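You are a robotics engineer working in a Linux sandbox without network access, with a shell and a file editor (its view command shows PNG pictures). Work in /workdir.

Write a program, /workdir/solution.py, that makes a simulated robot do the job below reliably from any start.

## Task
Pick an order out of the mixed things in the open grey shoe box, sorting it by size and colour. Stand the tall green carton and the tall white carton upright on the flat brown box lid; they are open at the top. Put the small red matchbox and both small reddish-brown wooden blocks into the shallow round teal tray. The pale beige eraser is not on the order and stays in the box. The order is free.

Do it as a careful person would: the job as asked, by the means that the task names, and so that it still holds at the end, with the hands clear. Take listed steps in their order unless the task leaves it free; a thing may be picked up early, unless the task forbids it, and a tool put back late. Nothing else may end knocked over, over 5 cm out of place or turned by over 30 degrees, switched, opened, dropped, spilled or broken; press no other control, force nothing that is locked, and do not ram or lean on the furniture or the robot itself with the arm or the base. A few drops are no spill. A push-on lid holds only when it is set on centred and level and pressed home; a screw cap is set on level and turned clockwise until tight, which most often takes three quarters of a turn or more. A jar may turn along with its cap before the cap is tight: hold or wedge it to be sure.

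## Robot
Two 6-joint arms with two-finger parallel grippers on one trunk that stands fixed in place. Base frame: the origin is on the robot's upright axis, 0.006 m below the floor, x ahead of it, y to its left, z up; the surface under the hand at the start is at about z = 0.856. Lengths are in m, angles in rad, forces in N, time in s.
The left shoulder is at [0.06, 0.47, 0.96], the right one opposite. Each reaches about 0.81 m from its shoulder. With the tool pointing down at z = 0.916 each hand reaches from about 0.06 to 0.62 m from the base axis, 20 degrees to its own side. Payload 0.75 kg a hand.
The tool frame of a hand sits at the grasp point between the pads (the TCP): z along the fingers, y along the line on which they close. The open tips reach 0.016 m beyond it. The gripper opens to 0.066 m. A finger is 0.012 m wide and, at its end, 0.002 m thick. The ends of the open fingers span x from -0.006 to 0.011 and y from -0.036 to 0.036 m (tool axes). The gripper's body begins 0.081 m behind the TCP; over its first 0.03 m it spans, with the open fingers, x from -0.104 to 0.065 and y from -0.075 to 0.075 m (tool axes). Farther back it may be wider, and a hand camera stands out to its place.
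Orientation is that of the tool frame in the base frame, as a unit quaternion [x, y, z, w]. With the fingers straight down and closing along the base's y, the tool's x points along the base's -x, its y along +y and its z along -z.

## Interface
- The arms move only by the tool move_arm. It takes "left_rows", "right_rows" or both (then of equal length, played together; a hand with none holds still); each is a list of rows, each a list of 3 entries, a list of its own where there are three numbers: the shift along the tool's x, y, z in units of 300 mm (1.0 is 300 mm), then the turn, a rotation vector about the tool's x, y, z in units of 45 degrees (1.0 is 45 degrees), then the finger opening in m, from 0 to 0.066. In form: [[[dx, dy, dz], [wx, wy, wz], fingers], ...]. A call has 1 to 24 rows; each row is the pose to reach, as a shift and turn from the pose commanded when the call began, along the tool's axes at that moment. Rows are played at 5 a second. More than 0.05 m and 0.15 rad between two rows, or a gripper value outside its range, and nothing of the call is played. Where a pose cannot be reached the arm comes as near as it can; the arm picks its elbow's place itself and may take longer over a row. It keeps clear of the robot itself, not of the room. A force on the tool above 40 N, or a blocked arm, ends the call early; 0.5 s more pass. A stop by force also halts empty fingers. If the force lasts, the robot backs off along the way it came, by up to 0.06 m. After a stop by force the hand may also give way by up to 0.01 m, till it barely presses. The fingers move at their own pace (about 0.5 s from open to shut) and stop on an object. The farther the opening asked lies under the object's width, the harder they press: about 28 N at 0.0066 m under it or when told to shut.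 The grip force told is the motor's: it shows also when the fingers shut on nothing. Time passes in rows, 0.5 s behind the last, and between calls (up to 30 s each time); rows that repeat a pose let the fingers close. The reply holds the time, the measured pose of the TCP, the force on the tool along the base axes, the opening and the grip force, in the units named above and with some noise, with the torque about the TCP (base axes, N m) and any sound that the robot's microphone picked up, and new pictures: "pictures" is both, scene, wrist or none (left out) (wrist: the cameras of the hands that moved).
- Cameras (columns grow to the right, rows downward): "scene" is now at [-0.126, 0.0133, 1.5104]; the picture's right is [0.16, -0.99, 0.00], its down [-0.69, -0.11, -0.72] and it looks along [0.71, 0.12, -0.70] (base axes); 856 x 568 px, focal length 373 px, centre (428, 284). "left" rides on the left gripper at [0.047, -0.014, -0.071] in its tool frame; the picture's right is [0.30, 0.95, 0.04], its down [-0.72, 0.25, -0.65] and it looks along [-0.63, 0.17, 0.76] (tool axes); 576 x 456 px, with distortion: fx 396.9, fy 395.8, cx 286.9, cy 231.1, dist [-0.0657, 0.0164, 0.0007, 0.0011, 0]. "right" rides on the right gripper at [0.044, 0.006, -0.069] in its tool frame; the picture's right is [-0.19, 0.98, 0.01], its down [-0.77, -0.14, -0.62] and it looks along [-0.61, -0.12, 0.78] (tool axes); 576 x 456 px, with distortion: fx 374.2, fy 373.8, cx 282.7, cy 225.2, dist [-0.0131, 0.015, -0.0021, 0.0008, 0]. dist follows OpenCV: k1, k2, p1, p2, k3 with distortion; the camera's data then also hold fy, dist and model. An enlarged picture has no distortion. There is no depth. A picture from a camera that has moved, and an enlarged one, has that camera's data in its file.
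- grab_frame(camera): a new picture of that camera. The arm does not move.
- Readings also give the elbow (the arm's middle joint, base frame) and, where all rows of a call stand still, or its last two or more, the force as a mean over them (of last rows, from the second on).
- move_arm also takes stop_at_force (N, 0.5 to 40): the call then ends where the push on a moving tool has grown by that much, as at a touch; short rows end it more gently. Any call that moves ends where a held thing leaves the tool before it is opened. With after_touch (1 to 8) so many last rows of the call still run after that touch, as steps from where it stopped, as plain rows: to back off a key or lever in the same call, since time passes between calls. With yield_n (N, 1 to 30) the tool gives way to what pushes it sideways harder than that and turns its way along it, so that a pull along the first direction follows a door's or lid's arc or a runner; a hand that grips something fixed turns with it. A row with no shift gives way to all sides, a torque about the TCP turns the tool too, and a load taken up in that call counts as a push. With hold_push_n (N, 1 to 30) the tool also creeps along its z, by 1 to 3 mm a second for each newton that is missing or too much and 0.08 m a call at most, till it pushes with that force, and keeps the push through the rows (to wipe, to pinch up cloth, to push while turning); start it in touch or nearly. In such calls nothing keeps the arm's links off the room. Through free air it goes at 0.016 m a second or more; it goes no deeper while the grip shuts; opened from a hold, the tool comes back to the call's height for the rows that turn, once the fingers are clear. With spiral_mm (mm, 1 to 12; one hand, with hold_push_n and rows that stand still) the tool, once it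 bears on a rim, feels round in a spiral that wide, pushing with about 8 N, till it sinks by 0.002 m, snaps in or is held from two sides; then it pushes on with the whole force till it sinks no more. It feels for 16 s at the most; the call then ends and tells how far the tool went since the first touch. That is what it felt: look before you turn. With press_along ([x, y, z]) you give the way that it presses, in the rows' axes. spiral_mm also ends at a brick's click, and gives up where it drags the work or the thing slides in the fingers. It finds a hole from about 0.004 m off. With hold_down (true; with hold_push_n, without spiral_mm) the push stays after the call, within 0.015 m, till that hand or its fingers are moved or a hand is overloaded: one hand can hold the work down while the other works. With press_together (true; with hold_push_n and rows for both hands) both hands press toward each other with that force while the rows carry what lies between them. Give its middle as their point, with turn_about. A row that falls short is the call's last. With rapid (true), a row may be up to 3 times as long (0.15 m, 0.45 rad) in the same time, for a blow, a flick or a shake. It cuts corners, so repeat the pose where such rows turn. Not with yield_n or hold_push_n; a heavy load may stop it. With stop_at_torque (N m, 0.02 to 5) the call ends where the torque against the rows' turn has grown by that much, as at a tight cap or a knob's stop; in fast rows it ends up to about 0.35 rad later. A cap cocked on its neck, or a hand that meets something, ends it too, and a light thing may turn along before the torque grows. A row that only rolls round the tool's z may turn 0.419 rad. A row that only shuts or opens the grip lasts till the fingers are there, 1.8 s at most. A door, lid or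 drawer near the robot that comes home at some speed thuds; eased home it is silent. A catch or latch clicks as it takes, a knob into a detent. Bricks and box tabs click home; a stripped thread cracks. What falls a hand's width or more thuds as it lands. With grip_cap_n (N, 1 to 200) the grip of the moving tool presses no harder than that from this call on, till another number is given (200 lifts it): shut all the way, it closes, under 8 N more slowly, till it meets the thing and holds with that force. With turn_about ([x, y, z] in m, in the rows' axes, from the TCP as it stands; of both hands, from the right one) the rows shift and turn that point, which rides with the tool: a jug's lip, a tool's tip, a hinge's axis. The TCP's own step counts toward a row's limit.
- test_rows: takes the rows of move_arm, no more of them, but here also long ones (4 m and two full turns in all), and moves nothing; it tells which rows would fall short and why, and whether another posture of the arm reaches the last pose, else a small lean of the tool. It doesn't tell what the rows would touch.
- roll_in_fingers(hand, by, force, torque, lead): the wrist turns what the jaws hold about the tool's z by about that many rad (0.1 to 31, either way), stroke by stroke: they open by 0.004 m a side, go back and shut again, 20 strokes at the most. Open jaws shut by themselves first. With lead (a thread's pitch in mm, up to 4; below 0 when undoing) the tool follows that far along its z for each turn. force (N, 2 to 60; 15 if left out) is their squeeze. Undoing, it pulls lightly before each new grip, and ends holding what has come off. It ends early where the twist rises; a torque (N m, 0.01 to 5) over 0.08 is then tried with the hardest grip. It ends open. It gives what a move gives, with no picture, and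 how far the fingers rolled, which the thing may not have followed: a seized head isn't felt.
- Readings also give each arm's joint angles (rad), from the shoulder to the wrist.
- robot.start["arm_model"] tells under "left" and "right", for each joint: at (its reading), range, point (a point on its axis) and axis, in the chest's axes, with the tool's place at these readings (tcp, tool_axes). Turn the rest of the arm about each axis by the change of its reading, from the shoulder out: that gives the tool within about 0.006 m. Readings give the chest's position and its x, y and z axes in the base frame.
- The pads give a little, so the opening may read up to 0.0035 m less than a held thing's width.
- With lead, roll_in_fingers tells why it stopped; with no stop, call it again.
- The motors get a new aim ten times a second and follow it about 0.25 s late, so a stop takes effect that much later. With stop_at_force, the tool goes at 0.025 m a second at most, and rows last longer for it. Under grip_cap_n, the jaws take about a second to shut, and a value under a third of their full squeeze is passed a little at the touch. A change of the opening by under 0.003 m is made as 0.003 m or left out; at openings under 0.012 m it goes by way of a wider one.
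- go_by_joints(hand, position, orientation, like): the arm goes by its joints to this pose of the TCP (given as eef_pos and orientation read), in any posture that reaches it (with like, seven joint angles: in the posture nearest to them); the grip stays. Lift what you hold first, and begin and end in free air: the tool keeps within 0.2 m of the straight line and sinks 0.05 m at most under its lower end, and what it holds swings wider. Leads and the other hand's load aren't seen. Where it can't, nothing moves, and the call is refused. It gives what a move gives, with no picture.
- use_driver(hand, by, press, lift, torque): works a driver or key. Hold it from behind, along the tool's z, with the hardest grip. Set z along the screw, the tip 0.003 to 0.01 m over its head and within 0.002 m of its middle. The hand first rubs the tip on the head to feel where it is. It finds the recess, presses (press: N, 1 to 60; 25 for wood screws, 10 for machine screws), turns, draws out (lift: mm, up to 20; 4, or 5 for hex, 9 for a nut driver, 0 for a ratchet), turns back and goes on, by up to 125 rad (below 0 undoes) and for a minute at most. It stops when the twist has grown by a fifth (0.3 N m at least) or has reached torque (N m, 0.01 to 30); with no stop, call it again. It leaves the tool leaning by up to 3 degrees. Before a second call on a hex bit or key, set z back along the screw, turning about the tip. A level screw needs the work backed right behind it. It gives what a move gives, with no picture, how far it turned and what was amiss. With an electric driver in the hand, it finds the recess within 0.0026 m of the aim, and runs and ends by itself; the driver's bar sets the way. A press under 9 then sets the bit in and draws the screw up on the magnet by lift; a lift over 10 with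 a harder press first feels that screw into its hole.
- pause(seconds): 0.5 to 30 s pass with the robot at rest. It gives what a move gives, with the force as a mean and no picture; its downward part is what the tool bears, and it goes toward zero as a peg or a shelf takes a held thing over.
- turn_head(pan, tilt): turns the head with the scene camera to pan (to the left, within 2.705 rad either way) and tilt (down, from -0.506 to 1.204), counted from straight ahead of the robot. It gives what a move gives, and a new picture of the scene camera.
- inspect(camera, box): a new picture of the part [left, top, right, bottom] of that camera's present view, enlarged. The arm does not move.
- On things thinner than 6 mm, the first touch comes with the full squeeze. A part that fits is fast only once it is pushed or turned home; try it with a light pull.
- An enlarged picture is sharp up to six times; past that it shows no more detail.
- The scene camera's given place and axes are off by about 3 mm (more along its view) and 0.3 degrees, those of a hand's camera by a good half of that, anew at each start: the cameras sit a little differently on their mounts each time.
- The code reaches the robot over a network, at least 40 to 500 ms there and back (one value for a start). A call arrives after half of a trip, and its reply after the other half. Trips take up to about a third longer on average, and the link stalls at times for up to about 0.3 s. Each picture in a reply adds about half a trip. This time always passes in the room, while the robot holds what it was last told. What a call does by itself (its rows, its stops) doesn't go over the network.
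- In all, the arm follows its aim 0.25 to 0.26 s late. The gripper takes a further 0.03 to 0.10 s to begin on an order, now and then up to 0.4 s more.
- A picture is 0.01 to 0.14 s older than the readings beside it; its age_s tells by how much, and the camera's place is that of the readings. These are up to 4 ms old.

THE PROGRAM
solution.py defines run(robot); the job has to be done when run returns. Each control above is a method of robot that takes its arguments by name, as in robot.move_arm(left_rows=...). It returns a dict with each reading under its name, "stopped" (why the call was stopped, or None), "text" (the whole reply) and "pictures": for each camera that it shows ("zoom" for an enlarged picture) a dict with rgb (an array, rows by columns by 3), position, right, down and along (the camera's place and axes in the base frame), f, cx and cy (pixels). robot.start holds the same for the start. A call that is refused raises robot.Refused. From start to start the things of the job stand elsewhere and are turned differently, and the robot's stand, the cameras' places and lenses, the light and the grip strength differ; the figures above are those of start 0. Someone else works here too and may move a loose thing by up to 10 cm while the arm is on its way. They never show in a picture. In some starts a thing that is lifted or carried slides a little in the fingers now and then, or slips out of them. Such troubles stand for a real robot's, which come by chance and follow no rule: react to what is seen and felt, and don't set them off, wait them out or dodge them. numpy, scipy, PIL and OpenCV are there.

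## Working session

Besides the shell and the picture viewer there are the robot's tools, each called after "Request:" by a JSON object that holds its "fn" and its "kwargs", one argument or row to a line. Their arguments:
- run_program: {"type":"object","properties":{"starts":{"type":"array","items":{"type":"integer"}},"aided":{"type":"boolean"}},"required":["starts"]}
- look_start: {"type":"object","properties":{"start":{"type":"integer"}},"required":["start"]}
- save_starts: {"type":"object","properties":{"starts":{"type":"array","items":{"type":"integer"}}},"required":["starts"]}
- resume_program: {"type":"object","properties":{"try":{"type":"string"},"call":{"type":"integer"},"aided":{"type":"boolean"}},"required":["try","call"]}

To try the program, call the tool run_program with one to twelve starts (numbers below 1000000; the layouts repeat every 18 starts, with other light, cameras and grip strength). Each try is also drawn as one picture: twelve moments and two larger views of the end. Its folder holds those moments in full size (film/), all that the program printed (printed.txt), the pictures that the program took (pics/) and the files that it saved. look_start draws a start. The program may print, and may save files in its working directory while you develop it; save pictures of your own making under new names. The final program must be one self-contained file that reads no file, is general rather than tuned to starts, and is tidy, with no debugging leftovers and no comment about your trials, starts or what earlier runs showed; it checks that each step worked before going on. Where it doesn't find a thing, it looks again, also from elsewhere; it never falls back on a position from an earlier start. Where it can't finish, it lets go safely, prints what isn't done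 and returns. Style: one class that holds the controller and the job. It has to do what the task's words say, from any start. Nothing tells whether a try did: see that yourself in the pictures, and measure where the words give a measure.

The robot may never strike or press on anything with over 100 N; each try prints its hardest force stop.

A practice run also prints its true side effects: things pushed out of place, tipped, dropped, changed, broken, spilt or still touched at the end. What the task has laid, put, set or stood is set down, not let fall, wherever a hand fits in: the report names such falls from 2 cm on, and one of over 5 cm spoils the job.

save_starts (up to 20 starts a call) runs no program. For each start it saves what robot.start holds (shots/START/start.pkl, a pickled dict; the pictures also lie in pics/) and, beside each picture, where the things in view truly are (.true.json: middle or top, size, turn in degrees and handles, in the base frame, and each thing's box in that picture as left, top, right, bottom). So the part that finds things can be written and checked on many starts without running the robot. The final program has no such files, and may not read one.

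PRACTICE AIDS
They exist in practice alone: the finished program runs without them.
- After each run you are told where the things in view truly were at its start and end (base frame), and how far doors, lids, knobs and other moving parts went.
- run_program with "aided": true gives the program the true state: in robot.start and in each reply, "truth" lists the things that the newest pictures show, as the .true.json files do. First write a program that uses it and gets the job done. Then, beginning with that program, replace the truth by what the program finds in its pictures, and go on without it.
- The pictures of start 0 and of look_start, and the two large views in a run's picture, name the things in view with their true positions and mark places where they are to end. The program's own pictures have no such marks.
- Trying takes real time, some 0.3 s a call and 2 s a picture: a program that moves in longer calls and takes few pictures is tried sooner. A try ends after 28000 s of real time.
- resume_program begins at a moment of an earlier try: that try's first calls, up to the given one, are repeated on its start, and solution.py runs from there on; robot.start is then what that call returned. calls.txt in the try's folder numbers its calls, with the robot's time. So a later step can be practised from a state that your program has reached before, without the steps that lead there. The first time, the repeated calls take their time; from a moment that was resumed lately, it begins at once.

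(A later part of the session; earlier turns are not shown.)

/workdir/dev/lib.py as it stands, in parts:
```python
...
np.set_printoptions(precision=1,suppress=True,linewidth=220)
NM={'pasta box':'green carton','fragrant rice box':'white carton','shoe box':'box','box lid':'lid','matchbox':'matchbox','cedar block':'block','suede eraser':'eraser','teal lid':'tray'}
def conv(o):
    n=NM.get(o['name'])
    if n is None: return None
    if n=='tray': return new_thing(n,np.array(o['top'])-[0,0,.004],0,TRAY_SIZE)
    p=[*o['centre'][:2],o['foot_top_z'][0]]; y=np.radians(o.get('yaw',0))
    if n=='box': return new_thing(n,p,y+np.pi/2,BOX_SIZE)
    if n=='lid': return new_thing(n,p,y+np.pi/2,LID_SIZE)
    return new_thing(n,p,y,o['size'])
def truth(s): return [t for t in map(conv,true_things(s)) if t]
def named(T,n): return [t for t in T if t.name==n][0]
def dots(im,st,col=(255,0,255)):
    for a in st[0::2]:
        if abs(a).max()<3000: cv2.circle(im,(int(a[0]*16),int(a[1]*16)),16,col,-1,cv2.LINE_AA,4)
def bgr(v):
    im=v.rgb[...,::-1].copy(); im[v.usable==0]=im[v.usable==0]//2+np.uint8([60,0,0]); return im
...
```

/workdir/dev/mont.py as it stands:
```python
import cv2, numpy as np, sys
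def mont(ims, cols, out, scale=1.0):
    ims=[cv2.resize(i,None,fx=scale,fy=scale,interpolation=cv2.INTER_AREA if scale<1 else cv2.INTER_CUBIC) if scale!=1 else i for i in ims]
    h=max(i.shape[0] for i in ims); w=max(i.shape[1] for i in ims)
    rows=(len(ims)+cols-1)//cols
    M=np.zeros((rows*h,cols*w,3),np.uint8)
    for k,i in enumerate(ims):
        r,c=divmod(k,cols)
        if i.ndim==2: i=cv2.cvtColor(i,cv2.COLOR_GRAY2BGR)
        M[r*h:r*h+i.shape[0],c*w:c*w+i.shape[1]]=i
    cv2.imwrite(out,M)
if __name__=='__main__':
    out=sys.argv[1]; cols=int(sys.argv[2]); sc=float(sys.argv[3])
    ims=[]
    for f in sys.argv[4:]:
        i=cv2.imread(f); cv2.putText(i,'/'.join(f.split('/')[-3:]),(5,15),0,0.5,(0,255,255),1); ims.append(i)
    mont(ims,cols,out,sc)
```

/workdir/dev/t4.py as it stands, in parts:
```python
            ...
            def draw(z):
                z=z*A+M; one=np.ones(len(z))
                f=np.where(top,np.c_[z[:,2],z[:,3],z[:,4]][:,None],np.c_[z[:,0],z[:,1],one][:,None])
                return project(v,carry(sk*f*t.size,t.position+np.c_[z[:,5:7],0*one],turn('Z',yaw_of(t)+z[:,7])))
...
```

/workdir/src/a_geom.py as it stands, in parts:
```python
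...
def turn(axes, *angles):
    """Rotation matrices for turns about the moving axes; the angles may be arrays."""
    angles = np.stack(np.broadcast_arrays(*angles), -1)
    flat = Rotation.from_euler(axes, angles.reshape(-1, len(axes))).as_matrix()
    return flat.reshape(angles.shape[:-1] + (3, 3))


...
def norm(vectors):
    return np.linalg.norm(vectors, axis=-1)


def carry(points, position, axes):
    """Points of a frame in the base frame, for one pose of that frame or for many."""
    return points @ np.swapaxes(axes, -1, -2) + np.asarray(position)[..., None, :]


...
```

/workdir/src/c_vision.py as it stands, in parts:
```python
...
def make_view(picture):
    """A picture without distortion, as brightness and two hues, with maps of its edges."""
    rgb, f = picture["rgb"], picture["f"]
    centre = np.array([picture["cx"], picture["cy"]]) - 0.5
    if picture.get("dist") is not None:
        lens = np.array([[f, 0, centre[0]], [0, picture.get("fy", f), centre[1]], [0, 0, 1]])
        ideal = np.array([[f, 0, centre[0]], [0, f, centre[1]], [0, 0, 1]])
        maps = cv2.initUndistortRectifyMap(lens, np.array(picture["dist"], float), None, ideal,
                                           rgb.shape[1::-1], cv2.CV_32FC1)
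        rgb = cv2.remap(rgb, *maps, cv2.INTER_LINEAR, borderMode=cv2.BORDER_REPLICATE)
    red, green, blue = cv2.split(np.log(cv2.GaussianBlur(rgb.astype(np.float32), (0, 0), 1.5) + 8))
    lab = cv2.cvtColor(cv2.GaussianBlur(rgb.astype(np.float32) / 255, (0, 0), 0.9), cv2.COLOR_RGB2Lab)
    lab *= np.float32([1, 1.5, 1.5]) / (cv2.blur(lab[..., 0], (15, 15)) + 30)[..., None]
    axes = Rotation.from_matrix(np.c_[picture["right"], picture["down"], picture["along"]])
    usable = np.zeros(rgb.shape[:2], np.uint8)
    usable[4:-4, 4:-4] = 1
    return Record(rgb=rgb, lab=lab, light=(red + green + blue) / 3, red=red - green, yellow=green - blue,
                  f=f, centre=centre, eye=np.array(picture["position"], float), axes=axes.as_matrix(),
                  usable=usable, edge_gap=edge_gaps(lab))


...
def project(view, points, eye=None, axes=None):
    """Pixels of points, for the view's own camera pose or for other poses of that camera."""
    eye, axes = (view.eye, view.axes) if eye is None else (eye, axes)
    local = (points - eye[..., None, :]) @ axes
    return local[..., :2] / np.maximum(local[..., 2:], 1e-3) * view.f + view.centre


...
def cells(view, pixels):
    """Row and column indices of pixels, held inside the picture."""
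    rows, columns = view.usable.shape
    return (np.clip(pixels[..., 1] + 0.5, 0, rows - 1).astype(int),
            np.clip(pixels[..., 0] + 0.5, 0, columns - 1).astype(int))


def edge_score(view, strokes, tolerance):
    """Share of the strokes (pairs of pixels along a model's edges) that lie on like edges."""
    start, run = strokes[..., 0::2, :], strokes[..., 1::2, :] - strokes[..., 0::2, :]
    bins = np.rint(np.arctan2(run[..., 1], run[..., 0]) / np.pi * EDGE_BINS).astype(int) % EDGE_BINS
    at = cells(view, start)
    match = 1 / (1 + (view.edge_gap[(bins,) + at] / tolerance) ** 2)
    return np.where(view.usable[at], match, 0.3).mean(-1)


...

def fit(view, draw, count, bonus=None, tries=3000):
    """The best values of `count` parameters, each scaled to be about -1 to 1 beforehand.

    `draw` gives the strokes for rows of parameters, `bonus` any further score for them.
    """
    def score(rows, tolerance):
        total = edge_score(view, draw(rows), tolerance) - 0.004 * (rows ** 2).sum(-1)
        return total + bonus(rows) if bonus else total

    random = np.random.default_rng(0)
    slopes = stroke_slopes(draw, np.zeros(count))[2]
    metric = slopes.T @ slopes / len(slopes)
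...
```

View /workdir/view/a.png

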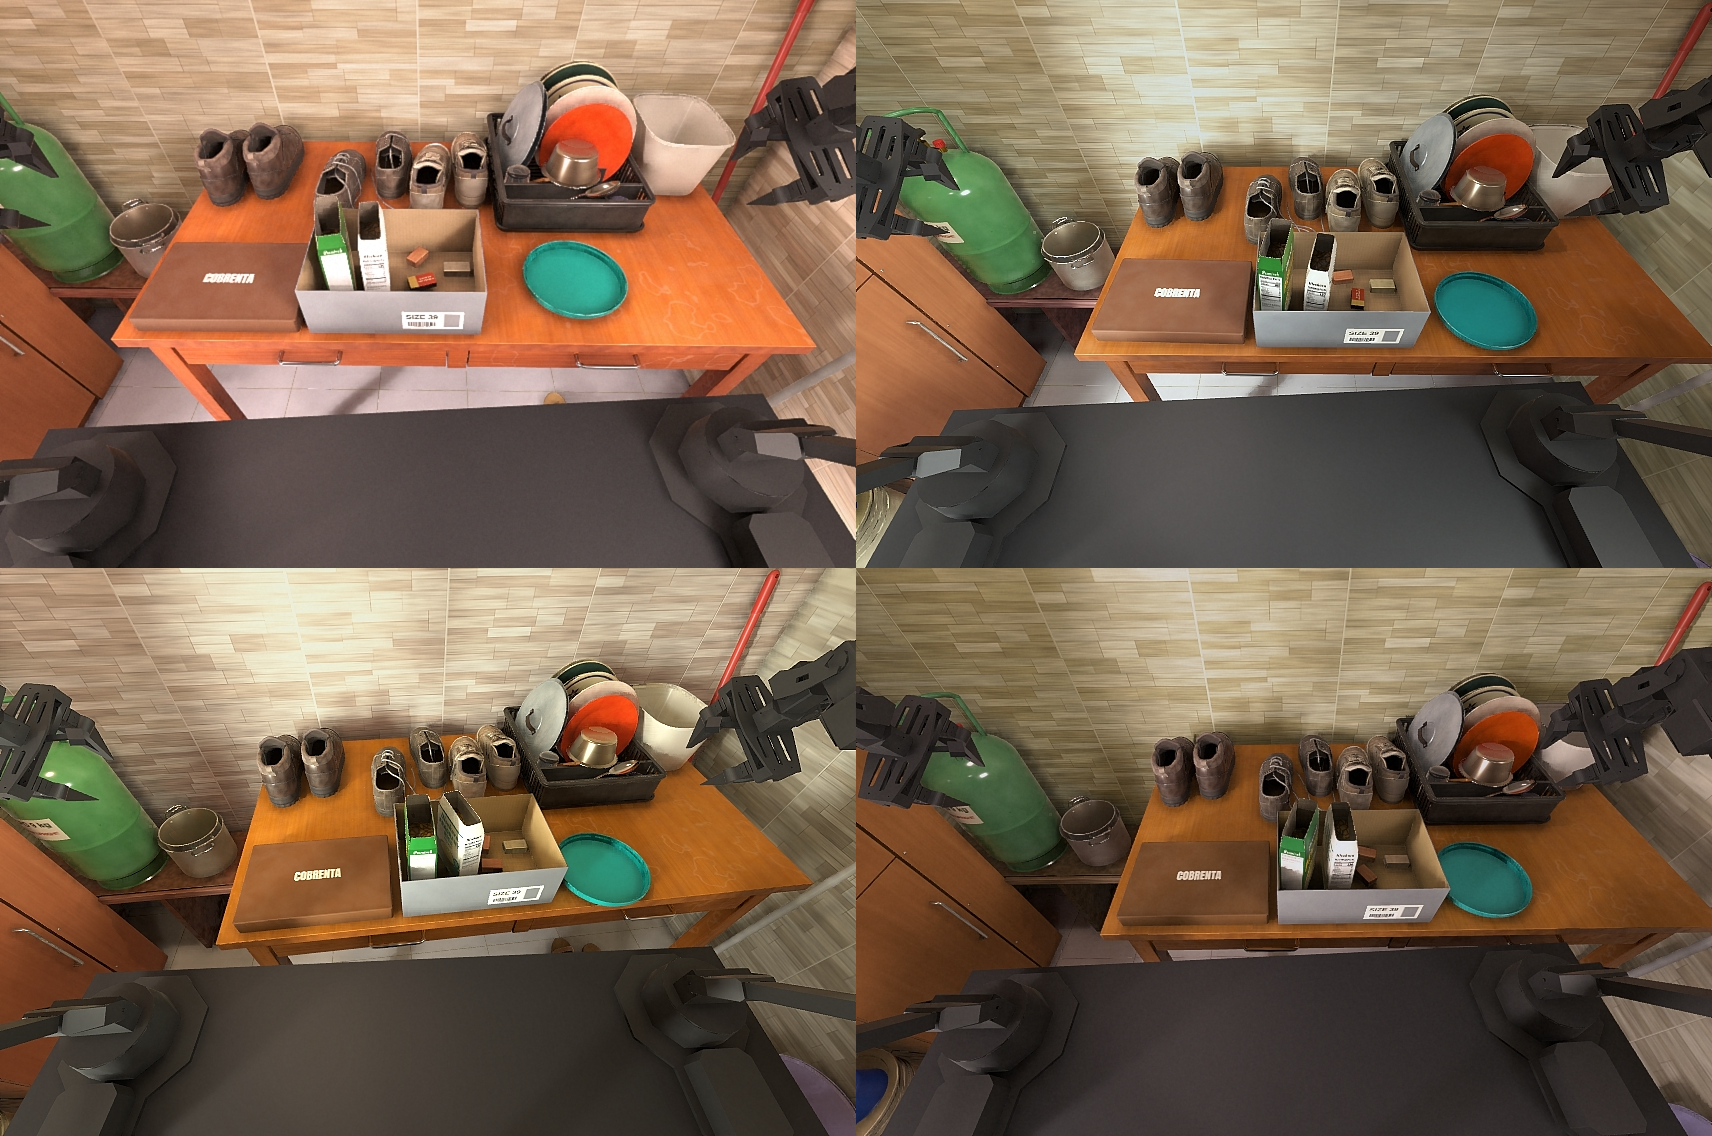

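```bash
cd /workdir && cat > src/b_things.py <<'EOF'
# ---------------------------------------------------------------- the things

CARTONS = ("green carton", "white carton")
SMALL = ("matchbox", "block")
WALL, FLOOR = 0.003, 0.004
USUAL_SIZE = {
    "box": (0.2205, 0.3205, 0.12), "lid": (0.209, 0.309, 0.0355), "tray": (0.208, 0.208, 0.021),
    "green carton": (0.121, 0.056, 0.191), "white carton": (0.115, 0.0482, 0.17),
    "matchbox": (0.053, 0.03, 0.014), "block": (0.05, 0.03, 0.02), "eraser": (0.055, 0.028, 0.02)}
# A carton bulges between its corners, and above its shoulder the flaps lean in toward the mouth.
CARTON_SHOULDER = (0.985, 0.937, 0.86)
CARTON_MOUTH = {"green carton": (0.92, 0.805, 1.015), "white carton": (0.88, 0.71, 1.012)}


def new_thing(name, position, yaw=0.0, size=None):
    """A thing with the middle of its foot at `position`.

    Its covariance is that of x, y, z, yaw, its scale, and a further scale of its height.
    """
    scales = (0.045, 0.045) if name in CARTONS else (0.04, 0.02) if name in SMALL else (0.002, 0.005)
    return Record(name=name, position=np.array(position, float), axes=turn("Z", yaw),
                  size=np.array(USUAL_SIZE[name] if size is None else size, float),
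                  covariance=np.diag([0.01, 0.01, 0.001, 0.1, *scales]) ** 2, match=0.0)


def changed(record, **fields):
    return Record(**{**vars(record), **fields})


def yaw_of(thing):
    return np.arctan2(thing.axes[1, 0], thing.axes[0, 0])


def top_of(thing):
    return thing.position[2] + thing.size[2]


def within(thing, points):
    """Points in a thing's own frame."""
    return (points - thing.position) @ thing.axes


def grid(*ranges):
    return np.array(list(itertools.product(*ranges)), float)


def ring(along, across, height):
    return np.array([[along, across, 2 * height], [-along, across, 2 * height],
                     [-along, -across, 2 * height], [along, -across, 2 * height]]) / 2


def points_of(thing, shares):
    """Points that are given as shares of a thing's size, in the base frame."""
    return carry(shares * thing.size, thing.position, thing.axes)


def corners(thing):
    return points_of(thing, np.r_[ring(1, 1, 0), ring(1, 1, 1)])


def margin(holder, points):
    """How far points lie inside the outline of the box, the lid or the tray, seen from above."""
    local = within(holder, points)[..., :2]
    if holder.name == "tray":
        return holder.size[0] / 2 - norm(local)
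    return (holder.size[:2] / 2 - abs(local)).min(-1)


def solids(*things):
    """The cuboids that make up things, each as middle, axes and half size."""
    cuboids = []
    for thing in things:
        length, width, height = thing.size
        parts = [([0, 0, height / 2], thing.size)]
        if thing.name == "box":
            parts = [([way * (length - WALL) / 2, 0, height / 2], [WALL, width, height]) for way in (1, -1)]
            parts += [([0, way * (width - WALL) / 2, height / 2], [length, WALL, height]) for way in (1, -1)]
        elif thing.name == "tray":
            parts = []
        elif thing.name in CARTONS:
            parts = [([0, 0, 0.46 * height], thing.size * [1, 1, 0.92]),
                     ([0, 0, height / 2], thing.size * CARTON_MOUTH[thing.name])]
        cuboids += [(thing.position + thing.axes @ at, thing.axes, np.array(size) / 2) for at, size in parts]
    return cuboids


def hidden(eye, points, cuboids):
    """Which points have one of the cuboids between them and the eye."""
    result = np.zeros(len(points), bool)
    reach = 1 - 0.004 / norm(points - eye)
    for middle, axes, half in cuboids:
        start, run = (eye - middle) @ axes, (points - eye) @ axes + 1e-12
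        near, far = np.sort([(-half + 0.0005 - start) / run, (half - 0.0005 - start) / run], axis=0)
        result |= np.maximum(near.max(-1), 0) < np.minimum(far.min(-1), reach)
    return result


def facing(thing, eye):
    """Which of the four sides of a thing are turned toward the eye."""
    x, y, _ = within(thing, eye) / thing.size
    return np.array([y, -x, -y, x]) > 0.5


def outline(thing, eye, count):
    """About `count` strokes along the edges that a thing shows: point pairs, as shares of its size."""
    size, seen = thing.size, facing(thing, eye)
    foot, shoulder, top, lines = ring(1, 1, 0), ring(1, 1, 1), ring(1, 1, 1), []
    if thing.name == "tray":
        angles = np.linspace(0, 2 * np.pi, count + 1)
        rim = np.c_[np.cos(angles) / 2, np.sin(angles) / 2, np.ones(count + 1)]
        rim[(rim * (within(thing, eye) / size - rim))[:, :2].sum(-1) > 0, 2] = 0.2
        lines = list(zip(rim, rim[1:]))
    else:
        if thing.name == "box":
            top -= np.sign(top) * WALL / size * np.c_[seen[[3, 1, 1, 3]], seen[[0, 0, 2, 2]], [0] * 4]
            inner = 1 - 2 * WALL / size[:2]
            lines += list(zip(ring(*inner, 0.3), ring(*inner, 1)))
        elif thing.name in CARTONS:
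            shoulder, top = ring(*CARTON_SHOULDER), ring(*CARTON_MOUTH[thing.name])
            foot = shoulder * [1, 1, 0]
        for side in range(4):
            lines.append((top[side], top[side - 3]))
            if seen[side]:
                lines.append((foot[side], foot[side - 3]))
            if seen[side] or seen[side - 1]:
                lines.append((foot[side], shoulder[side]))
    lengths = np.array([norm((end - start) * size) for start, end in lines])
    strokes = []
    for (start, end), number in zip(lines, np.maximum(1, np.rint(count * lengths / lengths.sum()))):
        shares = (np.arange(number)[:, None] + [0.5, 0.55]) / number
        strokes.append(start + (0.05 + 0.9 * shares.reshape(-1, 1)) * (end - start))
    return np.concatenate(strokes)


def patches(thing, eye):
    """Points at which a thing shows its own colour, as shares of its size."""
    steps = np.linspace(-0.4, 0.4, 5)
    if thing.name != "box" and thing.name not in CARTONS:
        return grid(steps, steps, [1]) * ([0.8, 0.8, 0.2] if thing.name == "tray" else 1)
    foot = ring(1, 1, 0) if thing.name == "box" else ring(0.97, 0.92, 0)
    heights = (0.3, 0.6, 0.85) if thing.name == "box" else (0.82, 0.87, 0.92)
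    return np.array([foot[side] + (0.5 + step) * (foot[side - 3] - foot[side]) + height * UP
                     for side in np.flatnonzero(facing(thing, eye))
                     for step, height in grid(steps, heights)]).reshape(-1, 3)


def finger_corners(opening):
    """Corners of the finger on the tool's +y side."""
    sections = ((0.017, -0.004, 0.01, 0.0, 0.003), (-0.046, -0.034, 0.035, 0.002, 0.03))
    return np.array([[x, opening / 2 + y, z] for z, *spans in sections for x in spans[:2] for y in spans[2:]])


EOF
cat > src/d_find.py <<'EOF'
# ---------------------------------------------------------------- finding things

# The least and the most brightness, redness and yellowness of each thing, as logarithms.
COLOURS = {
    "box": ((4.3, -0.2, -0.25), (6, 0.15, 0.2)), "lid": ((3.8, 0.2, 0.15), (5.3, 0.56, 0.55)),
    "tray": ((3.3, -3, -0.3), (6, -0.5, 0.35)), "green carton": ((3, -3, 0.36), (6, -0.15, 3)),
    "white carton": ((4.7, -0.15, -0.2), (6, 0.12, 0.22))}


def coloured(view, name):
    low, high = COLOURS[name]
    return ((view.colour > low) & (view.colour < high)).all(-1)


def in_sight(view, thing, shares, cuboids, group=1):
    """Those of a thing's points, or groups of points, that the cuboids do not hide."""
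    return shares[np.repeat(~hidden(view.eye, points_of(thing, shares[::group]), cuboids), group)]


def colour_score(view, pixels, mask):
    """Share of the pixels that lie on the mask."""
    at = cells(view, pixels)
    return (np.where(view.usable[at], mask[at], 0.5).sum(-1) + 0.5) / (pixels.shape[-2] + 1)


def match_of(view, thing, mask, cuboids):
    """How well a picture bears a thing out, from 0 to 1, by its edges and its colour."""
    strokes = in_sight(view, thing, outline(thing, view.eye, 120), cuboids, 2)
    spots = in_sight(view, thing, patches(thing, view.eye), cuboids)
    tolerance = max(1.5, 0.0013 * view.f / norm(thing.position + thing.size[2] * UP - view.eye))
    return (2 * edge_score(view, project(view, points_of(thing, strokes)), tolerance)
            + colour_score(view, project(view, points_of(thing, spots)), mask)) / 3


def refine(view, thing, mask, cuboids):
    """A thing fitted to a picture within its present uncertainty."""
    strokes = in_sight(view, thing, outline(thing, view.eye, 150 if thing.size.max() > 0.1 else 50), cuboids, 2)
    if len(strokes) < 20:
        return changed(thing, match=0.0)
    spread = np.linalg.cholesky(thing.covariance + np.diag([0.002, 0.002, 0.0003, 0.02, 0, 0]) ** 2)

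    def varied(rows):
        steps = rows @ spread.T
        return changed(thing, position=thing.position + steps[..., :3],
                       axes=turn("Z", yaw_of(thing) + steps[..., 3]),
                       size=thing.size * (1 + steps[..., None, 4:5] + steps[..., None, 5:] * UP))

    found = fit(view, lambda rows: project(view, points_of(varied(rows), strokes)), 6, 800)
    result = varied(found.values)
    result.size, result.covariance = result.size[0], spread @ found.covariance @ spread.T
    result.match = match_of(view, result, mask, cuboids)
    return result


def search(view, thing, places, mask, cuboids, count):
    """The likeliest poses of a thing that stands on one of the places, turned any way."""
    places = places[view.usable[cells(view, project(view, places + thing.size[2] * UP))] > 0]
    if not len(places):
        return []
    step = thing.size[:2].max() / 16
    tolerance = 0.6 * step * view.f / np.median(norm(places + thing.size[2] * UP - view.eye))
    poses = []
    for yaw in [0] if thing.name == "tray" else np.arange(-0.5, 0.5, 1 / 24) * np.pi:
        model = changed(thing, position=places.mean(0), axes=turn("Z", yaw))
        strokes = in_sight(view, model, outline(model, view.eye, 60), cuboids, 2)
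        spots = patches(model, view.eye)
        model.position = places
        scores = (2 * edge_score(view, project(view, points_of(model, strokes)), tolerance)
                  + colour_score(view, project(view, points_of(model, spots)), mask))
        poses.append(np.c_[places, np.full(len(places), yaw), scores])
    poses = np.concatenate(poses)
    covariance = np.diag(np.r_[step ** 2, step ** 2, thing.covariance[2, 2], 0.01, 0, 0])
    covariance[4:, 4:] = thing.covariance[4:, 4:]
    found = []
    while len(poses) and len(found) < count:
        best = poses[poses[:, 4].argmax()]
        found.append(changed(thing, position=best[:3], axes=turn("Z", best[3]), covariance=covariance))
        poses = poses[(norm(poses[:, :2] - best[:2]) > 3 * step) | (abs(np.sin(poses[:, 3] - best[3])) > 0.4)]
    return found


def places_around(middle, reach, thing):
    """A level grid of places within reach (along x and y) of the middle, fine enough for a thing."""
    step = thing.size[:2].max() / 16
    return middle + grid(*[np.arange(-span, span, step) for span in reach], [0])


def find(view, thing, places, others, mask=None, count=3):
    """The best fit of a thing on one of the places; None if none of them is in the picture."""
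    mask = coloured(view, thing.name) if mask is None else mask
    fits = [refine(view, guess, mask, solids(*others) + solids(guess) * (thing.name == "box"))
            for guess in search(view, thing, places, mask, solids(*others), count)]
    return max(fits, key=lambda fitted: fitted.match, default=None)


EOF
python3 - <<'EOF'
s=open('/workdir/src/c_vision.py').read()
s=s.replace("""    return Record(rgb=rgb, lab=lab, light=(red + green + blue) / 3, red=red - green, yellow=green - blue,
""","""    return Record(rgb=rgb, lab=lab, colour=np.dstack([(red + green + blue) / 3, red - green, green - blue]),
""")
s=s.replace("    return np.where(view.usable[at], match, 0.3).mean(-1)","    return np.where(view.usable[at], match, 0.3).sum(-1) / max(match.shape[-1], 10)")
s=s.replace("def fit(view, draw, count, bonus=None, tries=3000):","def fit(view, draw, count, tries):")
s=s.replace("`draw` gives the strokes for rows of parameters, `bonus` any further score for them.","`draw` gives the strokes for rows of parameters.")
s=s.replace("""        total = edge_score(view, draw(rows), tolerance) - 0.004 * (rows ** 2).sum(-1)
        return total + bonus(rows) if bonus else total
""","""        return edge_score(view, draw(rows), tolerance) - 0.004 * (rows ** 2).sum(-1)
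""")
open('/workdir/src/c_vision.py','w').write(s)
s=open('/workdir/dev/lib.py').read()
s=s.replace(",TRAY_SIZE)",")").replace(",BOX_SIZE)",")").replace(",LID_SIZE)",")")
s+='''
def err(a,t):
    dy=(np.degrees(yaw_of(a)-yaw_of(t))+90)%180-90
    return f"{a.name[:5]:5s} {a.match:.2f} d{np.round((a.position-t.position)*1000).astype(int)} {dy:4.0f} s{np.round((a.size-t.size)*1000).astype(int)}"
def show(im,v,ts,col=(255,0,255)):
    for t in ts: dots(im,project(v,points_of(t,in_sight(v,t,outline(t,v.eye,150 if t.size.max()>.1 else 50),solids(*[o for o in ts if o is not t or t.name=='box']),2))),col)
    return im
'''
open('/workdir/dev/lib.py','w').write(s)
EOF
cat > dev/t7.py <<'EOF'
from lib import *
ims=[]
for st in (36,39,40,47,49,53):
    L=pickle.load(open(f'/workdir/runs/008_start{st}/log.pkl','rb')); T=truth(st); t0=time.time()
    v=make_view([o for n,k,o,c in L if n=='turn_head'][0]['pictures']['scene'])
    Z=[make_view(o['pictures']['zoom']) for n,k,o,c in L if n=='inspect']
    b=new_thing('box',[.42,0,.85]); b.covariance[2,2]=.012**2
    b=find(v,b,places_around(b.position,(.22,.5),b),[]); print(st,err(b,named(T,'box')))
    b.covariance*=4
    b=refine(Z[1],b,coloured(Z[1],'box'),solids(b)); print('  ',err(b,named(T,'box'))); ts=[b]
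    for n in('lid','tray'):
        t=new_thing(n,b.position); t=find(Z[0],t,places_around(b.position,(.22,.7),t),[b]); print('  ',err(t,named(T,n))); ts.append(t)
    for n in CARTONS:
        t=new_thing(n,b.position+FLOOR*UP); P=places_around(t.position,(.2,.2),t); P=P[margin(b,P)>.025]
        t=find(Z[1],t,P,ts); print('  ',err(t,named(T,n)),np.sqrt(np.diag(t.covariance))*1000); ts.append(t)
    print(time.time()-t0); ims.append(show(bgr(Z[1]),Z[1],ts))
mont(ims,3,'/workdir/view/a.png',.75)
EOF
python3 dev/t7.py
```

```text
36 box   0.87 d[-4  1  1]    0 s[0 0 0]
   box   0.89 d[-2  1  0]    0 s[0 0 0]
   lid   0.82 d[-3 -1  0]    0 s[0 0 0]
   tray  0.90 d[1 0 0]    0 s[0 0 0]
   green 0.73 d[-4  1  0]    1 s[2 1 9] [ 4.5  1.1  1.   3.4  9.1 26.3]
   white 0.88 d[-14   1   1]    2 s[0 1 8] [ 4.9  0.7  1.   4.3 10.3 32.8]
2.8005807399749756
39 box   0.86 d[-5 -3  3]   -0 s[0 0 0]
   box   0.93 d[-5 -3  3]   -0 s[ 0  0 -1]
   lid   0.87 d[-5 -5  2]    0 s[0 0 0]
   tray  0.90 d[-2 -6  1]   -1 s[0 0 0]
   green 0.86 d[27 -5  2]   -0 s[  3   2 -27] [ 2.9  0.2  1.   4.   7.6 18.8]
   white 0.89 d[-12  -3   3]    1 s[0 0 4] [ 4.5  0.9  1.   3.4 10.9 34.5]
2.6908090114593506
40 box   0.77 d[-3  0  1]   -0 s[0 0 0]
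   box   0.90 d[-1  0 -2]    0 s[0 0 1]
   lid   0.78 d[-2  0 -2]   -0 s[0 0 0]
   tray  0.89 d[ 1 -2 -2]   -0 s[0 0 0]
   green 0.84 d[-8 -1 -1]    0 s[0 0 6] [ 3.3  0.3  1.   4.   8.6 21.9]
   white 0.75 d[ 6 -1 -2]    0 s[ 1  1 -5] [ 2.6  0.3  1.   4.7  8.  19.8]
2.4514005184173584
47 box   0.87 d[-1  5  0]   -0 s[0 0 0]
   box   0.90 d[-1  5  1]   -0 s[0 0 0]
   lid   0.72 d[1 7 1]   -0 s[0 0 0]
   tray  0.87 d[-1  6  1]    0 s[0 0 0]
   green 0.87 d[-5  6  1]   -1 s[-6 -2  9] [ 5.   0.2  1.   4.2 10.7 33.6]
   white 0.76 d[-2  5  1]    1 s[-2 -1  2] [ 1.3  0.2  1.   5.9  6.4 10.1]
2.5881950855255127
49 box   0.86 d[0 4 1]   -0 s[0 0 0]
   box   0.88 d[1 3 1]    0 s[ 0  0 -1]
   lid   0.90 d[3 4 0]    0 s[0 0 0]
   tray  0.91 d[ 4  4 -1]   -1 s[0 0 0]
   green 0.74 d[2 2 1]   -0 s[-5 -2  1] [ 3.9  0.8  1.   3.2  8.8 22.3]
   white 0.80 d[-6  3  1]    0 s[-2 -1  3] [ 4.1  0.4  1.   3.9  9.3 26.5]
2.6550042629241943
53 box   0.86 d[ 1 -2  0]   -0 s[0 0 0]
   box   0.91 d[ 2 -3 -1]    0 s[ 0  0 -1]
   lid   0.82 d[ 1 -2 -1]    0 s[0 0 0]
   tray  0.93 d[ 4 -6 -1]    0 s[0 0 0]
   green 0.78 d[10 -1 -1]    0 s[  1   1 -12] [ 2.6  0.4  1.   3.6  7.5 18.2]
   white 0.78 d[ 4 -4 -1]    0 s[-1  0 -5] [ 1.9  0.5  1.   3.5  7.9 16.1]
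2.5884435176849365
```

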